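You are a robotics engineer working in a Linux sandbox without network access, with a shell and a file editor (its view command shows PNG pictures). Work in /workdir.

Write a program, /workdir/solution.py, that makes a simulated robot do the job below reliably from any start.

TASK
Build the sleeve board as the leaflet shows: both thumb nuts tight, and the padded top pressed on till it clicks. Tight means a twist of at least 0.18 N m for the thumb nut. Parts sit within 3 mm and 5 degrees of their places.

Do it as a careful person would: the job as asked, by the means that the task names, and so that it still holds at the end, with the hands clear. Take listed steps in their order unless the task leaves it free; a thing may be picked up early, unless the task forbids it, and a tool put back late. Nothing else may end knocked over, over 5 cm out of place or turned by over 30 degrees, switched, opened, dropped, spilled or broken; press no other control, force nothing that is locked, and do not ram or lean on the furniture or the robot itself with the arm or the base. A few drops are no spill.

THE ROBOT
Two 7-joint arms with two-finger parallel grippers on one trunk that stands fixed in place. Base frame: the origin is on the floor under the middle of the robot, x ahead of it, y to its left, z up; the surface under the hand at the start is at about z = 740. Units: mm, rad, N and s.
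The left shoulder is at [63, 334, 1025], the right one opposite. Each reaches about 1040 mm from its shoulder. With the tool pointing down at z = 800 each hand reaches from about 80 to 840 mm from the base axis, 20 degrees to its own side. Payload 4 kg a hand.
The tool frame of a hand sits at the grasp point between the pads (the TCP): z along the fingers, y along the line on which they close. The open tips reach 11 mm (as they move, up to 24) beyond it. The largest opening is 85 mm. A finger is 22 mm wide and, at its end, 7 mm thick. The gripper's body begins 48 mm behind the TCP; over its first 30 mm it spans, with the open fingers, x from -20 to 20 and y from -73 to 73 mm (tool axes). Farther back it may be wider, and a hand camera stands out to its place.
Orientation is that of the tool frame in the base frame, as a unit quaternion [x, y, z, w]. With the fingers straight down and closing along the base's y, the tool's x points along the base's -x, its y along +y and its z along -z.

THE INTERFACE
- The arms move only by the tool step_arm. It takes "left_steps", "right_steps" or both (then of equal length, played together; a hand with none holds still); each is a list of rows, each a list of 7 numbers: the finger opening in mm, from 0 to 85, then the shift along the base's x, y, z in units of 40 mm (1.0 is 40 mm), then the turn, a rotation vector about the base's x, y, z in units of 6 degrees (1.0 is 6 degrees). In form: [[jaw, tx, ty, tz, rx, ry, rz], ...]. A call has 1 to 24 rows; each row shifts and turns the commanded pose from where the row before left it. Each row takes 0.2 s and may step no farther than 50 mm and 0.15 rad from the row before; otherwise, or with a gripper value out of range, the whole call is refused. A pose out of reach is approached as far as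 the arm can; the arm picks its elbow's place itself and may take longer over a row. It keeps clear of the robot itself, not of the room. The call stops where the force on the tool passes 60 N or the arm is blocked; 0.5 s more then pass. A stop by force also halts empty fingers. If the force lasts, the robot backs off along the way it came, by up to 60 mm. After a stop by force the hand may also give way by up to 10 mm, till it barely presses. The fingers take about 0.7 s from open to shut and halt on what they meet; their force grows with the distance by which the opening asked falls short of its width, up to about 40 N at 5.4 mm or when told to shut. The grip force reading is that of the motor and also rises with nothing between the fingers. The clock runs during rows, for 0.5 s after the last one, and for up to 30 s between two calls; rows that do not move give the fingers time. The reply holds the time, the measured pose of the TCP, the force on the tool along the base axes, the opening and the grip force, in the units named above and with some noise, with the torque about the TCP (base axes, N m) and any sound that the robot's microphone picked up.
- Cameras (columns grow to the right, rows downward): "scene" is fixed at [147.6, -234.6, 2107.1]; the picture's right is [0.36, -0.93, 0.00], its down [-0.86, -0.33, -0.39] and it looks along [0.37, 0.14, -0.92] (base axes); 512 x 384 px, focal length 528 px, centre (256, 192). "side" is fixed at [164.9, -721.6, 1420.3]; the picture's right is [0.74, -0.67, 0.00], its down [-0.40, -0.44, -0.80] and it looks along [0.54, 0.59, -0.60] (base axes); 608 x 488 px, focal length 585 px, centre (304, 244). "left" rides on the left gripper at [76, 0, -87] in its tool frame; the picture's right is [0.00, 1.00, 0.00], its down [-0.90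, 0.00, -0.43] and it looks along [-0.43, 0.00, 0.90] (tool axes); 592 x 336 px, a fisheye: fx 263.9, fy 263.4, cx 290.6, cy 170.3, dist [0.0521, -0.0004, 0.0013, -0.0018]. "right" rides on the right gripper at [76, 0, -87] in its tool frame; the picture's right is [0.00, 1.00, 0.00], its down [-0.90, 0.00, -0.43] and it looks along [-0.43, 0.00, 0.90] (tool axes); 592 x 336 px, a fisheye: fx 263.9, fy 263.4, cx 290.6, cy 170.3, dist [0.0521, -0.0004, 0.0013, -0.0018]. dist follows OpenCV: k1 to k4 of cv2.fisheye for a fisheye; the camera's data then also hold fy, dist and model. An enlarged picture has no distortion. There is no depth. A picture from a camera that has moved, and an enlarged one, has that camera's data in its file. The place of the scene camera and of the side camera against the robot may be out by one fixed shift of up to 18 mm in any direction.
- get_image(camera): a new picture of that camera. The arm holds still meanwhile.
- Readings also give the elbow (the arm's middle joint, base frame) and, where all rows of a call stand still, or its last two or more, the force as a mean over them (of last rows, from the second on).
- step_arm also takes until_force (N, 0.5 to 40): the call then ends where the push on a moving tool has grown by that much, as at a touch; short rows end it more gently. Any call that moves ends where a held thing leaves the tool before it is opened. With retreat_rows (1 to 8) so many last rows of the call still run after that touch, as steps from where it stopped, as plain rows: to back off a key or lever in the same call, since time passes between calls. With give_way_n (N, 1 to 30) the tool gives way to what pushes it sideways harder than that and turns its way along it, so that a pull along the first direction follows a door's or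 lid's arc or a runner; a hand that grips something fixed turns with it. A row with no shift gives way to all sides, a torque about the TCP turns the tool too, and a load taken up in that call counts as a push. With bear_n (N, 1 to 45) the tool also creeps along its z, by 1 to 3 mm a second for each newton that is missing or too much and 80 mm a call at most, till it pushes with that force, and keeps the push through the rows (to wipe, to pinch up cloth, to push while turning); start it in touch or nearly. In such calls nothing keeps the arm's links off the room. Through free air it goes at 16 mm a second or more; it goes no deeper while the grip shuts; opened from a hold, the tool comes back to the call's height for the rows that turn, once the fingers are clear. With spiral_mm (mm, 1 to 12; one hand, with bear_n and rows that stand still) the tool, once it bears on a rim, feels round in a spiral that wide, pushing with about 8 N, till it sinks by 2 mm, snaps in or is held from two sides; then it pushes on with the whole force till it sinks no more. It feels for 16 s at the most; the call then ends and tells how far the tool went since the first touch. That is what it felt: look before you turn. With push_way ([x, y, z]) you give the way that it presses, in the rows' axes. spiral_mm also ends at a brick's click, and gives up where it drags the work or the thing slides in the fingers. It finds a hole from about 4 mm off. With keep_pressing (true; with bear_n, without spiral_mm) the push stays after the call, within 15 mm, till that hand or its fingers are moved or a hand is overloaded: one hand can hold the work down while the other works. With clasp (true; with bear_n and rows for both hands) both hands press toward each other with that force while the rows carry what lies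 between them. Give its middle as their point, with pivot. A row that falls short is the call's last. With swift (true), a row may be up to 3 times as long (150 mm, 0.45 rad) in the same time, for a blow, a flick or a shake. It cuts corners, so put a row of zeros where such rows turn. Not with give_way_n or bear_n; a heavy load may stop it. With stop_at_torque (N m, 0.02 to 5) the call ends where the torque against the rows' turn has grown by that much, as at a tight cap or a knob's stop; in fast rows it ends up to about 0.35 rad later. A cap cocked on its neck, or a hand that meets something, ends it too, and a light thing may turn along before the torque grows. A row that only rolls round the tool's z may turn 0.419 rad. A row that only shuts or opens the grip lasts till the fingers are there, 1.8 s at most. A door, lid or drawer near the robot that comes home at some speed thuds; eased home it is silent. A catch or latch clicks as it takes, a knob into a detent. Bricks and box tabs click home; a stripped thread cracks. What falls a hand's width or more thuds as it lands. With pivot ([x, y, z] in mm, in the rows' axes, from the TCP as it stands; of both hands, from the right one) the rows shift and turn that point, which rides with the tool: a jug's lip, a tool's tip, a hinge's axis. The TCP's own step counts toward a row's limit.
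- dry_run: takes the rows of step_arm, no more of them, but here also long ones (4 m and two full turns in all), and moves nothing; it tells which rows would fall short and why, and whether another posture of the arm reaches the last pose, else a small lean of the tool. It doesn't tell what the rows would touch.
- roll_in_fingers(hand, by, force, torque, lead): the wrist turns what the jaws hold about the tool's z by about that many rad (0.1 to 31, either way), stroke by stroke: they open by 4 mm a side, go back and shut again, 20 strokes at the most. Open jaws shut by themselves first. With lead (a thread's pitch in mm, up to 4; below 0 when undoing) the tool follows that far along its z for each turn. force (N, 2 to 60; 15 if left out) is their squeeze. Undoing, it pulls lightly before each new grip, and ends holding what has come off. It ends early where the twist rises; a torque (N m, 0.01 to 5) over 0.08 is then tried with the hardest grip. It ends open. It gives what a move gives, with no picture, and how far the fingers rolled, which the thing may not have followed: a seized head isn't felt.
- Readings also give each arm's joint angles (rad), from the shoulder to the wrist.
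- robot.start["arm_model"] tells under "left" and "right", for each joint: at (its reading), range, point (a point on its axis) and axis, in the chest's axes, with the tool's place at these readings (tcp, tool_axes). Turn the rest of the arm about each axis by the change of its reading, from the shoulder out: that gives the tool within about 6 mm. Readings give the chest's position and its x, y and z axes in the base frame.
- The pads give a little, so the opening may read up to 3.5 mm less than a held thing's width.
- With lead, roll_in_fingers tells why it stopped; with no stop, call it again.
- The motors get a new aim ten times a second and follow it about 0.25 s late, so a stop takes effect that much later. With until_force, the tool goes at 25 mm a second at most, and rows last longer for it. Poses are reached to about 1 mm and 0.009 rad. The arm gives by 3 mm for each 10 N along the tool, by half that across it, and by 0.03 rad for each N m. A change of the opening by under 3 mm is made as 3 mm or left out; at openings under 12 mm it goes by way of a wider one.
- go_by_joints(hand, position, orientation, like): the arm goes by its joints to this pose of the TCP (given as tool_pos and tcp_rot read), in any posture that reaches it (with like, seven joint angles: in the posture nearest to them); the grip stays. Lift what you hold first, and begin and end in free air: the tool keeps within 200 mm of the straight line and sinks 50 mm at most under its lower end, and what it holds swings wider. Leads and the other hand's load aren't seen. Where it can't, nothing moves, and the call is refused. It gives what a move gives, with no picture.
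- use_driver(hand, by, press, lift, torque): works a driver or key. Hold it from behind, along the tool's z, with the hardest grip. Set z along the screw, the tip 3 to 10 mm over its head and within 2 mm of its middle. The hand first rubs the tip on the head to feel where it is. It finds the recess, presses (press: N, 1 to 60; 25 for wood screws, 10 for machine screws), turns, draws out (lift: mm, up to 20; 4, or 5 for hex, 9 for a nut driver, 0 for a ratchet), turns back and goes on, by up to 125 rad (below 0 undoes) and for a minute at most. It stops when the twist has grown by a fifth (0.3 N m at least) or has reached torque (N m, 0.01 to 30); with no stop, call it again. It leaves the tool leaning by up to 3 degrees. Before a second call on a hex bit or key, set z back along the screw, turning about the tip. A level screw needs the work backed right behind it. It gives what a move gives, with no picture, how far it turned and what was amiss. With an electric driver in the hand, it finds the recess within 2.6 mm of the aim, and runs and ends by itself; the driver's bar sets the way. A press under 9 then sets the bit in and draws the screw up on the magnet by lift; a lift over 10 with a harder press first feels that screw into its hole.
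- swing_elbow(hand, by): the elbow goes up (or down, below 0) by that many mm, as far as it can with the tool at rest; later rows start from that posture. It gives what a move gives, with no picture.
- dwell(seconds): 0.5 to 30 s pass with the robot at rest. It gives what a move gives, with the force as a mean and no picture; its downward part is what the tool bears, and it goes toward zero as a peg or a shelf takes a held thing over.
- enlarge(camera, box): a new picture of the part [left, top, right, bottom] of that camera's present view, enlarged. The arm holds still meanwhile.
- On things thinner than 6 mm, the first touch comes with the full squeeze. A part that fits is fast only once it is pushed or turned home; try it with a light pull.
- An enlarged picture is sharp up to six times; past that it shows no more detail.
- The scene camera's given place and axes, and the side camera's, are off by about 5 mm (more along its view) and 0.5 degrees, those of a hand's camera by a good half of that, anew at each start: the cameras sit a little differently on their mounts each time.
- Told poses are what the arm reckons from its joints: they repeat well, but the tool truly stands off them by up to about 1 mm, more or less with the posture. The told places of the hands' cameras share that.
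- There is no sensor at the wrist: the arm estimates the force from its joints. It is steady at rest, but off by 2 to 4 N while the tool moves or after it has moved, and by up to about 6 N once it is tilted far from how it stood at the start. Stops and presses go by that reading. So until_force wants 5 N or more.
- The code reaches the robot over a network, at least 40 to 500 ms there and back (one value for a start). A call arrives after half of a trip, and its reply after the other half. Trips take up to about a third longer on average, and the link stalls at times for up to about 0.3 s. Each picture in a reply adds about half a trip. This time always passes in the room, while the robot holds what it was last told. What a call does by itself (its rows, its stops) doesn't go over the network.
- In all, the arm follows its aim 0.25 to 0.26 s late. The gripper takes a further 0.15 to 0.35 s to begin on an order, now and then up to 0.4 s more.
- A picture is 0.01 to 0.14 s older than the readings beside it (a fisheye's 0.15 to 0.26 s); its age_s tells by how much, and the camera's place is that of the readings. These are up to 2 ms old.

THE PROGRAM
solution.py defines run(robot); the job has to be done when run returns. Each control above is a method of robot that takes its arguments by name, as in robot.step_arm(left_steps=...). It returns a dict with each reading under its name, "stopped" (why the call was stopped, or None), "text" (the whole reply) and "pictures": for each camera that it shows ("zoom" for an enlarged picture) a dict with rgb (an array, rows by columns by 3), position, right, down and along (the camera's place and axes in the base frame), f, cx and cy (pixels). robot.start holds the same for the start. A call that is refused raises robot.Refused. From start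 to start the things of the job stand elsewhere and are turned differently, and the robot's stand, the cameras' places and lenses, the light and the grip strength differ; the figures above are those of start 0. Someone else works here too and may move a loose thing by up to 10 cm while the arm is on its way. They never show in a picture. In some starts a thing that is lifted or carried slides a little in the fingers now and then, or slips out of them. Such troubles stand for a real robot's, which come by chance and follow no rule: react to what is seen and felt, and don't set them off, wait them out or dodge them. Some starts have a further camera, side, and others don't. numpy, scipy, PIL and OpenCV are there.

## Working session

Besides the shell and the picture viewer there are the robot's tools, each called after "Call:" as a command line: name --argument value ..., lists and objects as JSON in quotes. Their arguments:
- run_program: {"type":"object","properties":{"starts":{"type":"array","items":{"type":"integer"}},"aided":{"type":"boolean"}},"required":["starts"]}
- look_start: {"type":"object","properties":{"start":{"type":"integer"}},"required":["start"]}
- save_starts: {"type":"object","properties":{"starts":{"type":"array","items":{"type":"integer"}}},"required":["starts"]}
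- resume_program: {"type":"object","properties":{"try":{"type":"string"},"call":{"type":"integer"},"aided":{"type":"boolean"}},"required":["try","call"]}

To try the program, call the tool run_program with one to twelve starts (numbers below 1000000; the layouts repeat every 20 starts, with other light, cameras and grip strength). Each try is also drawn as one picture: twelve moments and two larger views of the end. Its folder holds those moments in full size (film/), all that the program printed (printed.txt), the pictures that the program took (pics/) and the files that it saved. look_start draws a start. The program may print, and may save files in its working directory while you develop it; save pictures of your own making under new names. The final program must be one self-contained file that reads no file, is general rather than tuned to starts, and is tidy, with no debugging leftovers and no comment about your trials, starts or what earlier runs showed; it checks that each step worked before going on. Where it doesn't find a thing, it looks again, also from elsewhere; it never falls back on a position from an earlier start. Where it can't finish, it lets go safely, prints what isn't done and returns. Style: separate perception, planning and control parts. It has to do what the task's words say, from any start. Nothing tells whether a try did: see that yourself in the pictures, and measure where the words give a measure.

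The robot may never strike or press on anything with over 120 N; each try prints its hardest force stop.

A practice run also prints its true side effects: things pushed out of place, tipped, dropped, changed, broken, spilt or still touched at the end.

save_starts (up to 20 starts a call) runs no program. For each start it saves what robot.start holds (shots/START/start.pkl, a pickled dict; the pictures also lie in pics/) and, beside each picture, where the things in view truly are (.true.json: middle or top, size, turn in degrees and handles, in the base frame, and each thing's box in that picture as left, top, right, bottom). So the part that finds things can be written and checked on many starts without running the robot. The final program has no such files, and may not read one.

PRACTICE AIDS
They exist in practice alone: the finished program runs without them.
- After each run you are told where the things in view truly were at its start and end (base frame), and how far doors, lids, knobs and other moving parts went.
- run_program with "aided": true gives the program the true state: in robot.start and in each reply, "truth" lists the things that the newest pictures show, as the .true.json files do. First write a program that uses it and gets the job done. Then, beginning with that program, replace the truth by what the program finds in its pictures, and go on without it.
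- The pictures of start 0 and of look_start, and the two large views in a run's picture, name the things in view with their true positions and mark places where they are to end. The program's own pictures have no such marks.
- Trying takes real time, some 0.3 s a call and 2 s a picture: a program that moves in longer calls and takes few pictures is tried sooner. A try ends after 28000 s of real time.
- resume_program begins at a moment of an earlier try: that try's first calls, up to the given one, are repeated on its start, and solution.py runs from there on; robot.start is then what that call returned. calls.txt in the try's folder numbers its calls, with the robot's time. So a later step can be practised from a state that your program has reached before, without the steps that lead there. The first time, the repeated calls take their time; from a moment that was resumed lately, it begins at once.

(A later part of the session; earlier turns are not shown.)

View /workdir/my/scenes1.png

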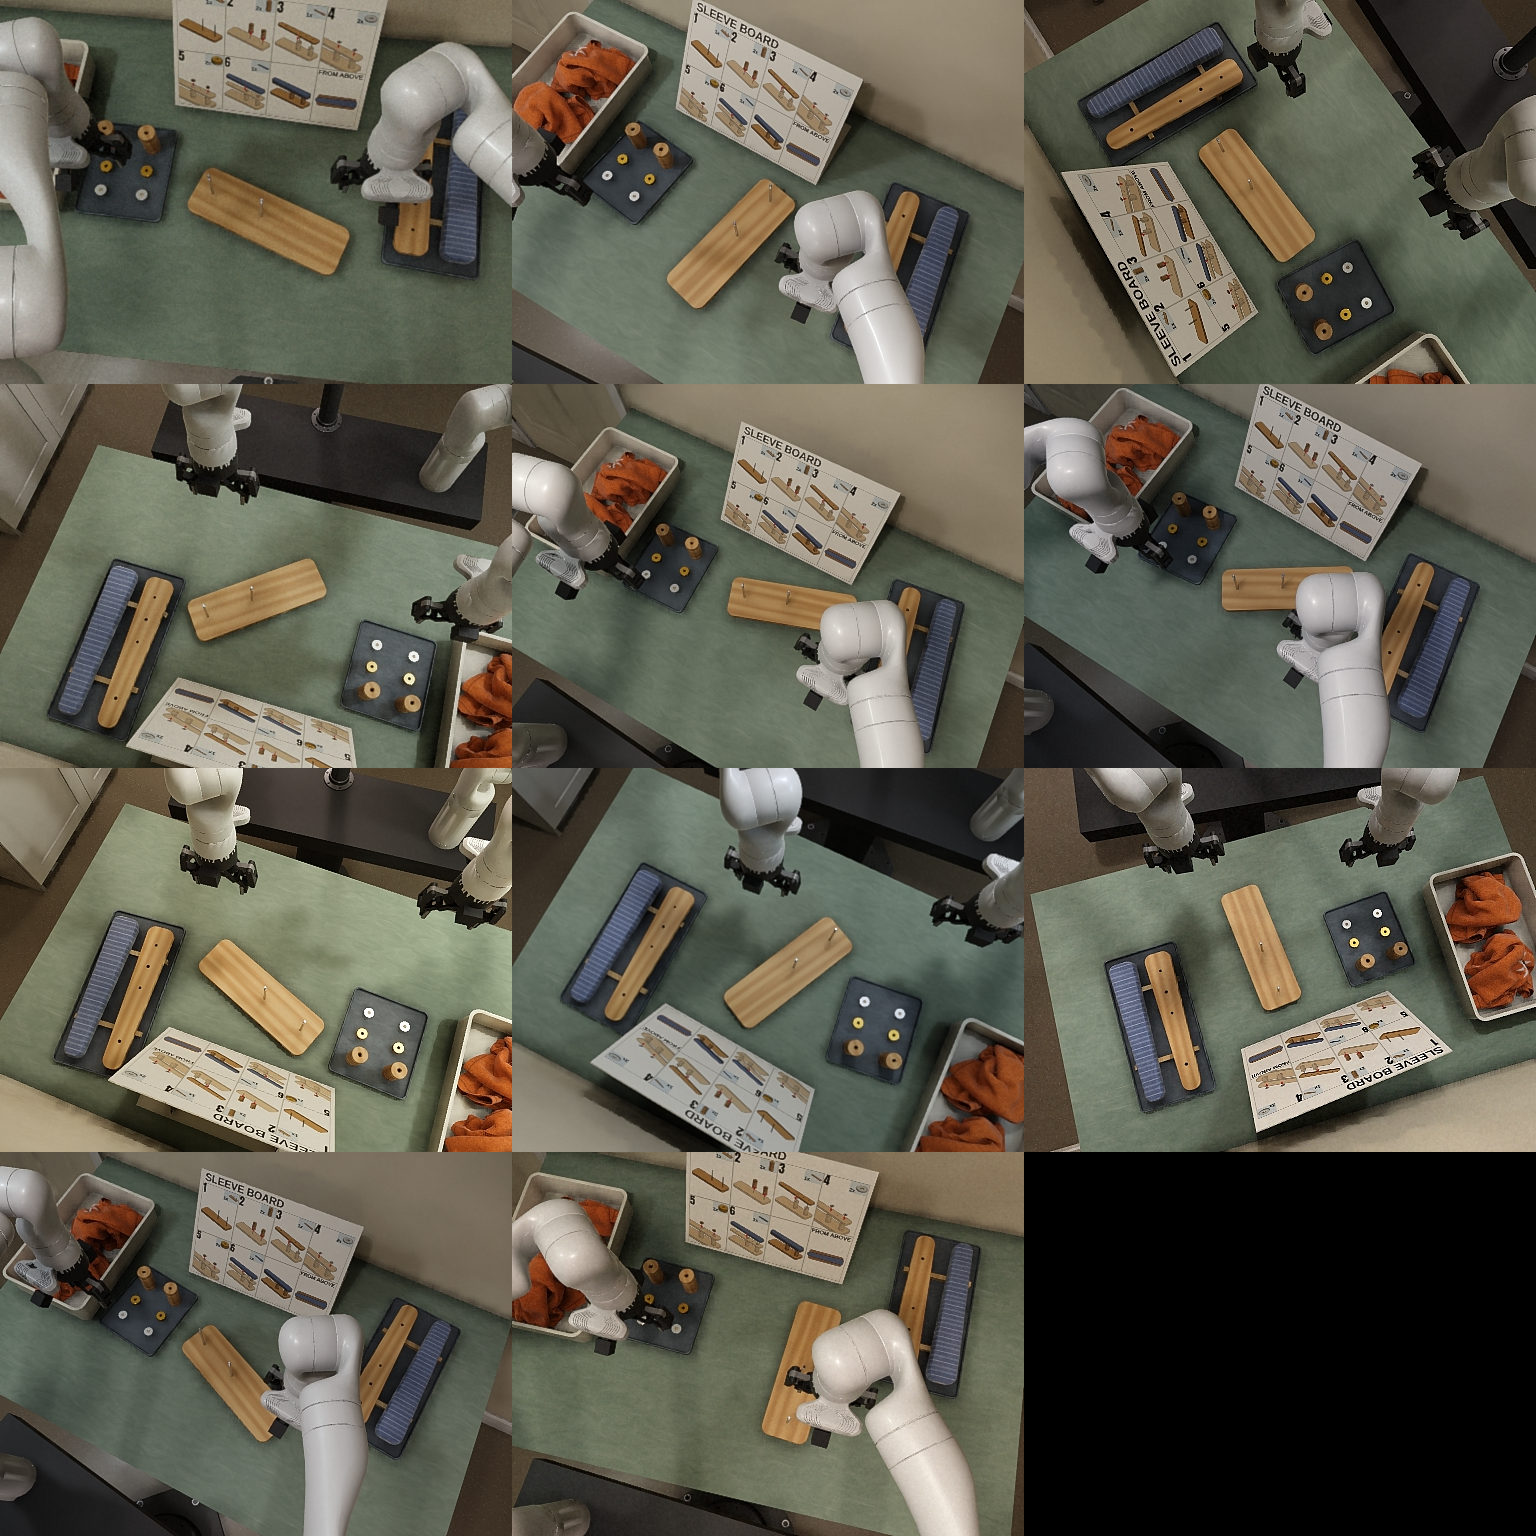

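```bash
cd /workdir; cat > solution.py <<'EOF'
import numpy as np, cv2, pickle
from scipy.spatial.transform import Rotation as Rot

def down(yaw, tilt=0.0):
    return Rot.from_euler('z', yaw, degrees=True)*Rot.from_euler('y', 180-tilt, degrees=True)

class Arm:
    def __init__(s, robot):
        s.r=robot; s.last=robot.start
    def move(s, hand, pos, rot, jaw=85):
        p0=np.array(s.last[hand+'_tool_pos']); r0=Rot.from_quat(s.last[hand+'_tcp_rot'])
        d=np.array(pos)-p0; rv=(rot*r0.inv()).as_rotvec()
        n=int(max(1,np.ceil(np.linalg.norm(d)/40),np.ceil(np.linalg.norm(rv)/0.14)))
        row=[jaw,*(d/n/40),*(np.degrees(rv)/n/6)]
        while n>0:
            k=min(n,24); n-=k
            s.last=s.r.step_arm(**{hand+'_steps':[row]*k})
        print(hand,pos,'->',s.last[hand+'_tool_pos'],s.last['stopped'],list(s.last['pictures']))
def run(robot):
    a=Arm(robot)
    print(robot.start.get('truth'))
    a.move('right',[450,-300,1050],down(0))
    print(a.last['text'])
    r=robot.get_image(camera='side'); print(r['text'], r.keys())
    robot.enlarge(camera='side',box=[250,60,480,300])
    robot.enlarge(camera='scene',box=[200,45,385,195])
    a.move('right',[640,-50,1000],down(0,30))
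    r=robot.get_image(camera='right')
    for b in ([150,0,300,110],[290,0,440,110],[150,100,300,210],[290,100,440,210]):
        r=robot.enlarge(camera='right',box=b)
        print({k:v for k,v in r['pictures']['zoom'].items() if k!='rgb'}, r['pictures']['zoom']['rgb'].shape)
    a.move('right',[450,-300,1050],down(0))
    robot.enlarge(camera='side',box=[280,80,380,160])
    robot.enlarge(camera='side',box=[370,110,470,190])
    robot.enlarge(camera='side',box=[250,150,350,240])
    robot.enlarge(camera='side',box=[330,190,440,295])
    robot.enlarge(camera='side',box=[100,160,240,260])
    robot.enlarge(camera='side',box=[100,230,240,335])
    robot.enlarge(camera='side',box=[280,340,440,480])
    robot.enlarge(camera='side',box=[400,270,550,400])
EOF
```

```text
(no output)
```

Call:
run_program --starts '[0]' --aided true

```text
start 0: the program ran to its end; ended at 10 s after 19 calls; force stops 0; side effects: none; picture: runs/002_start0/film.png
truly, at the start (base frame, mm): sleeve board base middle [578.0, -11.0, 803.0], turned 166.0 degrees; sleeve board arm middle [701.0, -332.0, 767.0], turned 179.0 degrees; wooden post middle [697.0, 288.0, 783.0], turned -87.0 degrees; washer middle [580.0, 282.0, 755.0], turned -87.0 degrees; wooden post middle [701.0, 198.0, 783.0], turned -87.0 degrees; washer middle [584.0, 192.0, 755.0], turned -87.0 degrees; thumb nut middle [635.0, 285.0, 752.0], turned -87.0 degrees; thumb nut middle [639.0, 195.0, 752.0], turned -87.0 degrees; padded top middle [700.0, -426.0, 768.0], turned 179.0 degrees; sleeve board parts tray middle [637.0, 240.0, 747.0], turned -87.0 degrees; small orange t-shirt middle [619.0, 546.0, 775.0], its own corners (two of the hem, then the upper outer ends) [[536.0, 533.0,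 747.0], [604.0, 549.0, 745.0], [661.0, 440.0, 745.0], [563.0, 621.0, 745.0]], the middle of its top edge [695.0, 517.0, 749.0], 20% lying open; ironing tub middle [703.0, 532.0, 780.0], turned -91.0 degrees; sleeve board tray middle [698.0, -379.0, 750.0], turned -91.0 degrees; sleeve board leaflet middle [886.0, -50.0, 873.0], turned -88.0 degrees; small orange t-shirt middle [791.0, 528.0, 775.0], its own corners (two of the hem, then the upper outer ends) [[761.0, 520.0, 746.0], [787.0, 510.0, 745.0], [853.0, 442.0, 745.0], [780.0, 628.0, 746.0]], the middle of its top edge [834.0, 556.0, 746.0], 20% lying open
truly, at the end (base frame, mm): sleeve board base middle [578.0, -11.0, 803.0], turned 166.0 degrees; sleeve board arm middle [701.0, -332.0, 767.0], turned 179.0 degrees; wooden post middle [697.0, 288.0, 783.0], turned -87.0 degrees; washer middle [580.0, 282.0, 755.0], turned -87.0 degrees; wooden post middle [701.0, 198.0, 783.0], turned -87.0 degrees; washer middle [584.0, 192.0, 755.0], turned -87.0 degrees; thumb nut middle [635.0, 285.0, 752.0], turned -87.0 degrees; thumb nut middle [639.0, 195.0, 752.0], turned -87.0 degrees; padded top middle [700.0, -426.0, 768.0], turned 179.0 degrees; sleeve board parts tray middle [637.0, 240.0, 747.0], turned -87.0 degrees; small orange t-shirt middle [619.0, 546.0, 775.0], its own corners (two of the hem, then the upper outer ends) [[536.0, 533.0, 747.0], [604.0, 549.0, 745.0], [661.0, 440.0, 745.0], [563.0, 621.0, 745.0]], the middle of its top edge [695.0, 517.0, 749.0], 20% lying open; ironing tub middle [703.0, 532.0, 780.0], turned -91.0 degrees; sleeve board tray middle [698.0, -379.0, 750.0], turned -91.0 degrees; small orange t-shirt middle [791.0, 528.0, 775.0], its own corners (two of the hem, then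 the upper outer ends) [[761.0, 520.0, 746.0], [787.0, 510.0, 745.0], [853.0, 442.0, 745.0], [780.0, 628.0, 746.0]], the middle of its top edge [834.0, 556.0, 746.0], 20% lying open
40.0, 760.0]}, {'name': 'sleeve board leaflet', 'centre': [886.0, -50.0, 873.0], 'size': [420.0, 193.0, 265.0], 'yaw': -88.0, 'tilt': 0, 'foot_top_z': [740.0, 1005.0]}, {'name': 'small orange t-shirt', 'centre': [791.0, 528.0, 775.0], 'corners': [[729.0, 475.0, 750.0], [867.0, 423.0, 746.0], [881.0, 581.0, 751.0], [716.0, 611.0, 754.0]], 'top_z': 848.0, 'own_corners': [[761.0, 520.0, 746.0], [787.0, 510.0, 745.0], [853.0, 442.0, 745.0], [780.0, 628.0, 746.0]], 'lies_open': 0.2, 'neck': [834.0, 556.0, 746.0]}]
right [450, -300, 1050] -> [450.3, -299.3, 1049.9] None []
time: 2.3
left_tool_pos: [493.5, 313.2, 987.3]
left_tcp_rot: [0.0, 1.0, 0.0, 0.001]
left_ft_force: [0.6, -1.2, -0.1]
left_wrist_torque: [0.19, 0.05, -0.01]
left_width: 85.1
left_grasp_force: 0.0
left_joint angles: [0.702, 0.466, 0.991, 1.649, -0.408, 1.248, -2.77]
left_elbow: [213.0, 210.9, 1397.9]
right_tool_pos: [450.3, -299.3, 1049.9]
right_tcp_rot: [0.0, 1.0, 0.001, 0.001]
right_ft_force: [1.5, 2.6, 0.2]
right_wrist_torque: [-0.26, 0.23, -0.06]
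right_width: 85.1
right_grasp_force: 0.1
right_joint angles: [-0.466, 0.276, -0.705, 1.593, 0.182, 1.337, 2.878]
right_elbow: [155.8, -386.0, 1431.0]
right joints allow a turn about the tool's z of: [6.109, -1.047]
chest position: [0.1, 0.1, 1024.7]
chest axes: [[1.0, 0.0, 0.0], [0.0, 1.0, 0.0], [0.0, 0.0, 1.0]]
taken dict_keys(['stopped', 'text', 'taken', 'truth', 'pictures'])
right [640, -50, 1000] -> [639.6, -51.3, 1000.3] None []
{'position': array([ 529.8,  -51.5, 1036.8]), 'right': array([ 0.0041,  1.    , -0.0045]), 'down': array([0.569 , 0.0013, 0.8223]), 'along': array([ 0.8223, -0.006 , -0.569 ]), 'f': 835.4, 'cx': 557.9, 'cy': 731.8, 'age_s': 0.229} (592, 592, 3)
{'position': array([ 529.8,  -51.5, 1036.9]), 'right': array([ 0.0042,  1.    , -0.0045]), 'down': array([0.569 , 0.0013, 0.8224]), 'along': array([ 0.8223, -0.006 , -0.5689]), 'f': 819.3, 'cx': 2.1, 'cy': 727.8, 'age_s': 0.206} (592, 592, 3)
{'position': array([ 529.8,  -51.5, 1036.9]), 'right': array([ 0.0042,  1.    , -0.0045]), 'down': array([0.569 , 0.0013, 0.8224]), 'along': array([ 0.8224, -0.0061, -0.5689]), 'f': 941.3, 'cx': 557.6, 'cy': 357.9, 'age_s': 0.206} (592, 592, 3)
{'position': array([ 529.8,  -51.5, 1036.9]), 'right': array([ 0.0043,  1.    , -0.0046]), 'down': array([0.569 , 0.0013, 0.8224]), 'along': array([ 0.8224, -0.0061, -0.5689]), 'f': 925.5, 'cx': 2.0, 'cy': 357.7, 'age_s': 0.206} (592, 592, 3)
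right [450, -300, 1050] -> [450.2, -298.6, 1050.6] None []
```

```bash
cd /workdir; ls runs/002_start0 runs/002_start0/*/; cat runs/002_start0/calls.txt
```

```text
runs/002_start0:
calls.txt
film
film.png
pics
printed.txt
solution.py

runs/002_start0/film/:
00_0s.png
01_0s.png
02_0s.png
03_6s.png
04_6s.png
05_6s.png
06_6s.png
07_6s.png
08_6s.png
09_10s.png
10_10s.png
11_10s.png

runs/002_start0/pics/:
000_left.json
000_left.png
000_right.json
000_right.png
000_scene.json
000_scene.png
000_side.json
000_side.png
002_side.json
002_side.png
003_zoom.json
003_zoom.png
004_zoom.json
004_zoom.png
007_right.json
007_right.png
008_zoom.json
008_zoom.png
009_zoom.json
009_zoom.png
010_zoom.json
010_zoom.png
011_zoom.json
011_zoom.png
013_zoom.json
013_zoom.png
014_zoom.json
014_zoom.png
015_zoom.json
015_zoom.png
016_zoom.json
016_zoom.png
017_zoom.json
017_zoom.png
018_zoom.json
018_zoom.png
019_zoom.json
019_zoom.png
020_zoom.json
020_zoom.png
1 2.3 s step_arm
2 2.4 s get_image
3 2.5 s enlarge
4 2.6 s enlarge
5 5.5 s step_arm
6 5.6 s get_image
7 5.7 s enlarge
8 5.8 s enlarge
9 5.9 s enlarge
10 6.0 s enlarge
11 9.0 s step_arm
12 9.1 s enlarge
13 9.2 s enlarge
14 9.2 s enlarge
15 9.3 s enlarge
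16 9.4 s enlarge
17 9.6 s enlarge
18 9.7 s enlarge
19 9.8 s enlarge
```

View /workdir/runs/002_start0/pics/003_zoom.png

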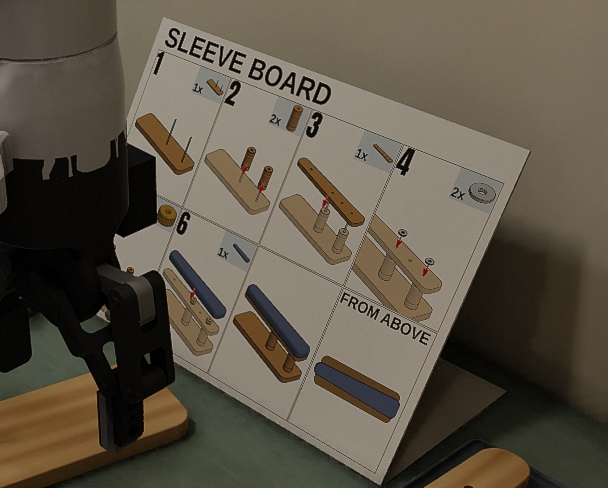

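```bash
cd /workdir; cat > my/mont.py <<'EOF'
import sys,cv2,numpy as np
out=sys.argv[1]; cols=int(sys.argv[2]); fs=sys.argv[3:]
ims=[cv2.imread(f) for f in fs]
H=max(i.shape[0] for i in ims); W=max(i.shape[1] for i in ims)
t=[]
for f,i in zip(fs,ims):
    c=np.zeros((H,W,3),np.uint8); c[:i.shape[0],:i.shape[1]]=i
    cv2.putText(c,f.split('/')[-1],(3,14),0,0.45,(0,255,255),1); t.append(c)
while len(t)%cols: t.append(t[0]*0)
m=np.vstack([np.hstack(t[k:k+cols]) for k in range(0,len(t),cols)])
if max(m.shape)>1800:
    s=1800/max(m.shape); m=cv2.resize(m,None,fx=s,fy=s,interpolation=cv2.INTER_AREA)
cv2.imwrite(out,m)
EOF
P=runs/002_start0/pics; python3 my/mont.py my/a.png 2 $P/008_zoom.png $P/009_zoom.png $P/010_zoom.png $P/011_zoom.png; python3 my/mont.py my/b.png 2 $P/017_zoom.png $P/018_zoom.png $P/019_zoom.png $P/020_zoom.png
```

```text
(no output)
```

View /workdir/my/a.png

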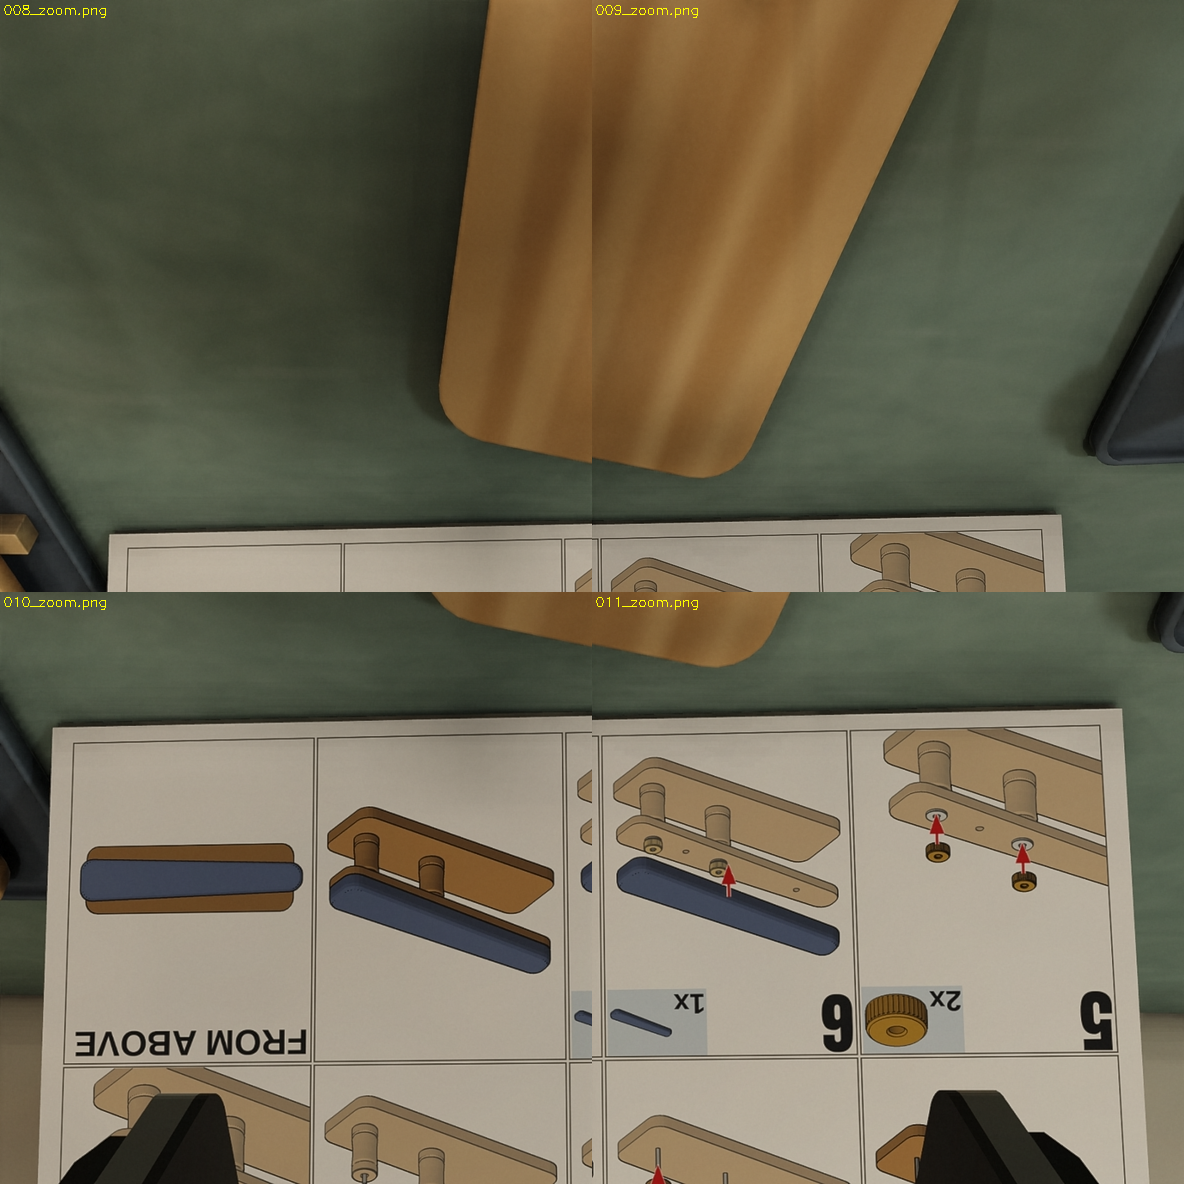

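View /workdir/my/b.png

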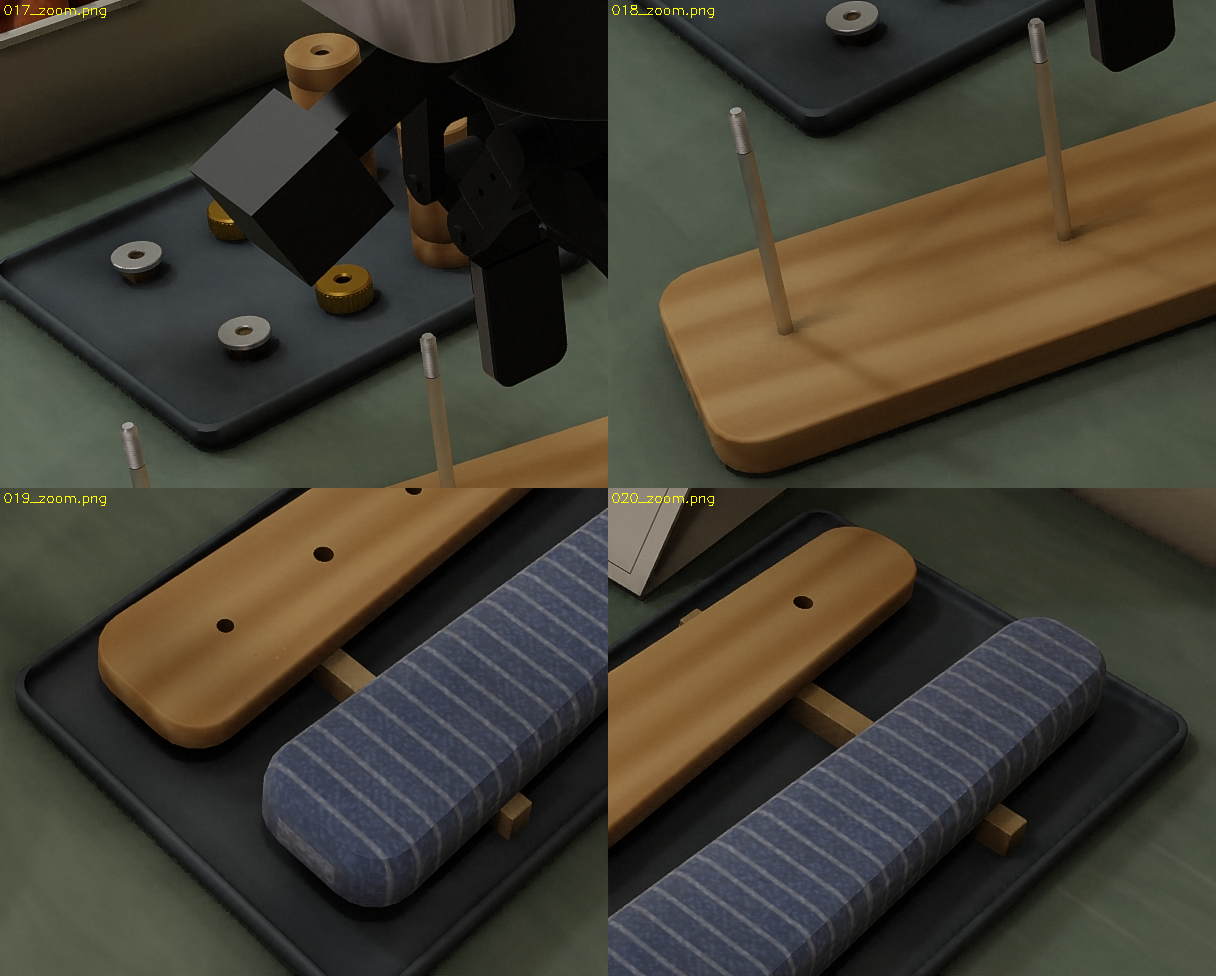

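```bash
cd /workdir; df -h . | tail -1; cat > my/reach.py <<'EOF'
import json,glob,numpy as np
L=np.array([60,330]);R=np.array([60,-330])
for s in range(20):
    seen={}
    for f in glob.glob(f'shots/{s}/pics/*.true.json'):
        for th in json.load(open(f))['things']: seen.setdefault(th['name'],{})[tuple(th['centre'])]=th
    b=list(seen['sleeve board base'].values())[0]; c=np.array(b['centre'][:2]); y=np.radians(b['yaw']); u=np.array([np.cos(y),np.sin(y)])
    o=f'{s:2d} yaw {b["yaw"]:5.0f} '
    for d in (5,130):
        p=c+d*u; o+=f'| bolt {p.round()} L {np.linalg.norm(p-L):.0f} R {np.linalg.norm(p-R):.0f} '
    o+='| posts '+str([int(np.linalg.norm(np.array(k[:2])-L)) for k in seen['wooden post']])
    o+=' arm %d top %d'%tuple(np.linalg.norm(np.array(list(seen[n])[0][:2])-R) for n in ('sleeve board arm','padded top'))
    print(o)
EOF
python3 my/reach.py
cat > my/lib0.py <<'EOF'
import numpy as np, cv2, pickle
from scipy.spatial.transform import Rotation as Rot

def down(yaw, tilt=0.0):
    return Rot.from_euler('z', yaw, degrees=True)*Rot.from_euler('y', 180-tilt, degrees=True)
CAM_P=np.array([76,0,-87.]); 
CAM_R=np.array([[0,1,0],[-0.9026,0,-0.4305],[-0.4305,0,0.9026]]).T
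class Arm:
    def __init__(s, robot):
        s.r=robot; s.last=robot.start; s.jaw={'left':85,'right':85}; s.log=[]
    def pose(s,h): return np.array(s.last[h+'_tool_pos']),Rot.from_quat(s.last[h+'_tcp_rot'])
    def show(s,h,tag=''):
        l=s.last
        print(tag,'t',l['time'],h,l[h+'_tool_pos'],l[h+'_tcp_rot'],'F',l[h+'_ft_force'],'T',l[h+'_wrist_torque'],'w',l[h+'_width'],l[h+'_grasp_force'],'q',l[h+'_joint angles'],l['stopped'])
    def rel(s,h,d,rv=(0,0,0),n=None,jaw=None,step=40,**kw):
        if jaw is not None: s.jaw[h]=jaw
        d=np.array(d,float); rv=np.array(rv,float)
        if n is None: n=int(max(1,np.ceil(np.linalg.norm(d)/step),np.ceil(np.linalg.norm(rv)/0.14)))
        row=[s.jaw[h],*(d/n/40),*(np.degrees(rv)/n/6)]
        while n>0:
            k=min(n,24); n-=k
            s.last=s.r.step_arm(**{h+'_steps':[row]*k},**kw)
            if s.last['stopped']: break
    def move(s, h, pos, rot, jaw=None, fix=0, **kw):
        for i in range(1+fix):
            p0,r0=s.pose(h)
            s.rel(h,np.array(pos)-p0,(rot*r0.inv()).as_rotvec(),jaw=jaw,**kw)
            s.show(h,'move err %s %s'%((s.pose(h)[0]-pos).round(2),(s.pose(h)[1]*rot.inv()).as_rotvec().round(4)))
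    def zoom(s,h,P,half=50,tag=''):
        p,r=s.pose(h); c=CAM_R.T@(r.inv().apply(np.array(P)-p)-CAM_P)
        rr=np.hypot(c[0],c[1]); th=np.arctan2(rr,c[2]); td=th*(1+0.0521*th**2)
        u=290.6+263.9*td*c[0]/rr; v=170.3+263.4*td*c[1]/rr
        box=[max(0,u-half),max(0,v-half),min(592,u+half),min(336,v+half)]
        r=s.r.enlarge(camera=h,box=[int(b) for b in box])
        s.keep(r['pictures']['zoom'],h,tag)
    def pic(s,h,tag=''):
        r=s.r.get_image(camera=h); s.keep(r['pictures'][h],h,tag)
    def keep(s,pic,h,tag):
        s.log.append(dict(tag=tag,hand=h,pic=pic,read={k:v for k,v in s.last.items() if k not in('pictures','arm_model')}))
    def save(s): pickle.dump(s.log,open('log.pkl','wb'))
EOF
cat > my/e1.py <<'EOF'
def run(robot):
    a=Arm(robot)
    a.move('right',[450,-350,1050],down(0),fix=2)
    a.pic('right','survey')
    a.move('left',[560,240,1000],down(0),fix=1)
    a.pic('left','survey')
    for nm,P in (('washer',[584,192,757]),('nut',[639,195,759]),('post',[701,198,821])):
        for yaw in (0,-60,-120,-180) if nm!='post' else (-180,-90,0):
            a.move('left',[P[0],P[1],870],down(yaw),jaw=45,fix=1 if yaw==0 else 0)
            a.zoom('left',P,tag=nm)
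        if nm!='post':
            a.move('left',[P[0],P[1],870],down(-90))
    a.move('left',[600,200,950],down(0))
    a.move('left',[560,0,1000],down(0)); a.pic('left','base'); a.zoom('left',[578,-11,758],165,tag='base')
    for nm,P in (('bolt0',[573,-10,867]),('bolt1',[452,20,867])):
        for yaw in (0,-60,-120,-180):
            a.move('left',[P[0],P[1],910],down(yaw),jaw=45)
            a.zoom('left',P,tag=nm)
        a.pic('left',nm)
        a.move('left',[P[0],P[1],910],down(-90))
    a.move('left',[450,350,1000],down(0))
    for x in (560,660,760):
        a.move('right',[x,-332,860],down(0)); a.pic('right','arm'); a.zoom('right',[x,-332,774],110,tag='arm')
    a.move('right',[690,-380,1000],down(0)); a.zoom('right',[700,-380,774],150,tag='both')
    print(robot.dry_run(right_steps=[[85,5,0,0,0,0,0]])['text'])
    print(robot.dry_run(right_steps=[[85,0,0,0,0,0,15]]))
    print(robot.dry_run(right_steps=[[85,0,0,0,0,0,-15]]*4)['text'])
    a.save()
EOF
cat my/lib0.py my/e1.py > solution.py
```

```text
/dev/vda        252G  1.5G   80G   2% /
 0 yaw   166 | bolt [573. -10.] L 615 R 605 | bolt [452.  20.] L 499 R 526 | posts [638, 654] arm 641 top 647
 1 yaw   -63 | bolt [582. -28.] L 633 R 603 | bolt [ 639. -140.] L 746 R 609 | posts [712, 722] arm 693 top 693
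 2 yaw   173 | bolt [574.  72.] L 575 R 652 | bolt [450.  87.] L 460 R 571 | posts [633, 623] arm 709 top 695
 3 yaw  -169 | bolt [580. -84.] L 665 R 575 | bolt [ 457. -108.] L 591 R 455 | posts [684, 703] arm 689 top 685
 4 yaw    44 | bolt [595. -69.] L 667 R 595 | bolt [685.  18.] L 698 R 715 | posts [663, 659] arm 722 top 734
 5 yaw   -16 | bolt [578.  50.] L 589 R 642 | bolt [698.  15.] L 711 R 725 | posts [656, 656] arm 736 top 742
 6 yaw   -25 | bolt [558. -14.] L 605 R 589 | bolt [671. -67.] L 728 R 665 | posts [650, 627] arm 679 top 673
 7 yaw  -152 | bolt [564.  83.] L 561 R 651 | bolt [453.  24.] L 498 R 529 | posts [583, 582] arm 733 top 744
 8 yaw    89 | bolt [644. -22.] L 682 R 660 | bolt [646. 103.] L 629 R 729 | posts [667, 673] arm 669 top 675
 9 yaw    67 | bolt [536.  17.] L 570 R 589 | bolt [585. 132.] L 561 R 699 | posts [641, 635] arm 593 top 583
10 yaw   -18 | bolt [573.  33.] L 592 R 629 | bolt [692.  -5.] L 715 R 710 | posts [646, 627] arm 602 top 604
11 yaw   -82 | bolt [664. -29.] L 702 R 675 | bolt [ 681. -153.] L 787 R 646 | posts [623, 628] arm 670 top 677
12 yaw   -56 | bolt [521. -72.] L 612 R 528 | bolt [ 591. -176.] L 733 R 553 | posts [627, 628] arm 651 top 651
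13 yaw   112 | bolt [663.   3.] L 686 R 689 | bolt [616. 119.] L 595 R 715 | posts [592, 597] arm 632 top 649
14 yaw   128 | bolt [652.  24.] L 666 R 690 | bolt [575. 122.] L 555 R 685 | posts [610, 626] arm 679 top 690
15 yaw    63 | bolt [652. -51.] L 704 R 655 | bolt [709.  61.] L 703 R 758 | posts [692, 692] arm 670 top 677
16 yaw   149 | bolt [627. -21.] L 667 R 645 | bolt [520.  43.] L 542 R 592 | posts [687, 704] arm 658 top 660
17 yaw    11 | bolt [587. -15.] L 630 R 614 | bolt [710.   9.] L 725 R 733 | posts [605, 625] arm 676 top 686
18 yaw    73 | bolt [549.  25.] L 577 R 605 | bolt [586. 144.] L 558 R 708 | posts [594, 592] arm 741 top 743
19 yaw   179 | bolt [528. -83.] L 624 R 529 | bolt [403. -81.] L 535 R 424 | posts [603, 610] arm 709 top 714
```

Call:
run_program --starts '[0]' --aided true

```text
start 0: the program ran to its end; ended at 81 s after 73 calls; force stops 0; side effects: none; picture: runs/003_start0/film.png
truly, at the start (base frame, mm): sleeve board base middle [578.0, -11.0, 803.0], turned 166.0 degrees; sleeve board arm middle [701.0, -332.0, 767.0], turned 179.0 degrees; wooden post middle [697.0, 288.0, 783.0], turned -87.0 degrees; washer middle [580.0, 282.0, 755.0], turned -87.0 degrees; wooden post middle [701.0, 198.0, 783.0], turned -87.0 degrees; washer middle [584.0, 192.0, 755.0], turned -87.0 degrees; thumb nut middle [635.0, 285.0, 752.0], turned -87.0 degrees; thumb nut middle [639.0, 195.0, 752.0], turned -87.0 degrees; padded top middle [700.0, -426.0, 768.0], turned 179.0 degrees; sleeve board parts tray middle [637.0, 240.0, 747.0], turned -87.0 degrees; small orange t-shirt middle [619.0, 546.0, 775.0], its own corners (two of the hem, then the upper outer ends) [[536.0, 533.0, 747.0], [604.0, 549.0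, 745.0], [661.0, 440.0, 745.0], [563.0, 621.0, 745.0]], the middle of its top edge [695.0, 517.0, 749.0], 20% lying open; ironing tub middle [703.0, 532.0, 780.0], turned -91.0 degrees; sleeve board tray middle [698.0, -379.0, 750.0], turned -91.0 degrees; sleeve board leaflet middle [886.0, -50.0, 873.0], turned -88.0 degrees; small orange t-shirt middle [791.0, 528.0, 775.0], its own corners (two of the hem, then the upper outer ends) [[761.0, 520.0, 746.0], [787.0, 510.0, 745.0], [853.0, 442.0, 745.0], [780.0, 628.0, 746.0]], the middle of its top edge [834.0, 556.0, 746.0], 20% lying open
truly, at the end (base frame, mm): sleeve board base middle [578.0, -11.0, 803.0], turned 166.0 degrees; sleeve board arm middle [701.0, -332.0, 767.0], turned 179.0 degrees; wooden post middle [697.0, 288.0, 783.0], turned -87.0 degrees; washer middle [580.0, 282.0, 755.0], turned -87.0 degrees; wooden post middle [701.0, 198.0, 783.0], turned -87.0 degrees; washer middle [584.0, 192.0, 755.0], turned -87.0 degrees; thumb nut middle [635.0, 285.0, 752.0], turned -87.0 degrees; thumb nut middle [639.0, 195.0, 752.0], turned -87.0 degrees; padded top middle [700.0, -426.0, 768.0], turned 179.0 degrees; sleeve board tray middle [698.0, -379.0, 750.0], turned -91.0 degrees; sleeve board parts tray middle [637.0, 240.0, 747.0], turned -87.0 degrees; small orange t-shirt middle [619.0, 546.0, 775.0], its own corners (two of the hem, then the upper outer ends) [[536.0, 533.0, 747.0], [604.0, 549.0, 745.0], [661.0, 440.0, 745.0], [563.0, 621.0, 745.0]], the middle of its top edge [695.0, 517.0, 749.0], 20% lying open; ironing tub middle [703.0, 532.0, 780.0], turned -91.0 degrees; sleeve board leaflet middle [886.0, -50.0, 873.0], turned -88.0 degrees; small orange t-shirt middle [791.0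, 528.0, 775.0], its own corners (two of the hem, then the upper outer ends) [[761.0, 520.0, 746.0], [787.0, 510.0, 745.0], [853.0, 442.0, 745.0], [780.0, 628.0, 746.0]], the middle of its top edge [834.0, 556.0, 746.0], 20% lying open
6.0, 'tilt': 0, 'foot_top_z': [740.0, 867.0]}, {'name': 'sleeve board arm', 'centre': [701.0, -332.0, 767.0], 'size': [365.0, 69.0, 14.0], 'yaw': 179.0, 'tilt': 0, 'foot_top_z': [760.0, 774.0]}, {'name': 'wooden post', 'centre': [697.0, 288.0, 783.0], 'size': [36.0, 36.0, 75.0], 'yaw': -87.0, 'tilt': 0, 'foot_top_z': [746.0, 821.0]}, {'name': 'washer', 'centre': [580.0, 282.0, 755.0], 'size': [24.0, 24.0, 3.0], 'yaw': -87.0, 'tilt': 0, 'foot_top_z': [754.0, 757.0]}, {'name': 'wooden post', 'centre': [701.0, 198.0, 783.0], 'size': [36.0, 36.0, 75.0], 'yaw': -87.0, 'tilt': 0, 'foot_top_z': [746.0, 821.0]}, {'name': 'washer', 'centre': [584.0, 192.0, 755.0], 'size': [24.0, 24.0, 3.0], 'yaw': -87.0, 'tilt': 0, 'foot_top_z': [754.0, 757.0]}, {'name': 'thumb nut', 'centre': [635.0, 285.0, 752.0], 'size': [26.0, 26.0, 13.0], 'yaw': -87.0, 'tilt': 0, 'foot_top_z': [746.0, 759.0]}, {'name': 'thumb nut', 'centre': [639.0, 195.0, 752.0], 'size': [26.0, 26.0, 13.0], 'yaw': -87.0, 'tilt': 0, 'foot_top_z': [746.0, 759.0]}, {'name': 'padded top', 'centre': [700.0, -426.0, 768.0], 'size': [365.0, 69.0, 36.0], 'yaw': 179.0, 'tilt': 0, 'foot_top_z': [750.0, 786.0]}, {'name': 'sleeve board tray', 'centre': [698.0, -379.0, 750.0], 'size': [200.0, 410.0, 20.0], 'yaw': -91.0, 'tilt': 0, 'foot_top_z': [740.0, 760.0]}, {'name': 'sleeve board parts tray', 'centre': [637.0, 240.0, 747.0], 'size': [190.0, 220.0, 14.0], 'yaw': -87.0, 'tilt': 0, 'foot_top_z': [740.0, 754.0]}, {'name': 'small orange t-shirt', 'centre': [619.0, 546.0, 775.0], 'corners': [[527.0, 520.0,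 757.0], [668.0, 428.0, 750.0], [682.0, 597.0, 799.0], [545.0, 641.0, 751.0]], 'top_z': 842.0, 'own_corners': [[536.0, 533.0, 747.0], [604.0, 549.0, 745.0], [661.0, 440.0, 745.0], [563.0, 621.0, 745.0]], 'lies_open': 0.2, 'neck': [695.0, 517.0, 749.0]}, {'name': 'ironing tub', 'centre': [703.0, 532.0, 780.0], 'size': [250.0, 385.0, 80.0], 'yaw': -91.0, 'tilt': 0, 'foot_top_z': [740.0, 820.0]}, {'name': 'sleeve board leaflet', 'centre': [886.0, -50.0, 873.0], 'size': [420.0, 193.0, 265.0], 'yaw': -88.0, 'tilt': 0, 'foot_top_z': [740.0, 1005.0]}, {'name': 'small orange t-shirt', 'centre': [791.0, 528.0, 775.0], 'corners': [[729.0, 475.0, 750.0], [867.0, 423.0, 746.0], [881.0, 581.0, 751.0], [716.0, 611.0, 754.0]], 'top_z': 848.0, 'own_corners': [[761.0, 520.0, 746.0], [787.0, 510.0, 745.0], [853.0, 442.0, 745.0], [780.0, 628.0, 746.0]], 'lies_open': 0.2, 'neck': [834.0, 556.0, 746.0]}], 'pictures': {}}
every row is in reach
```

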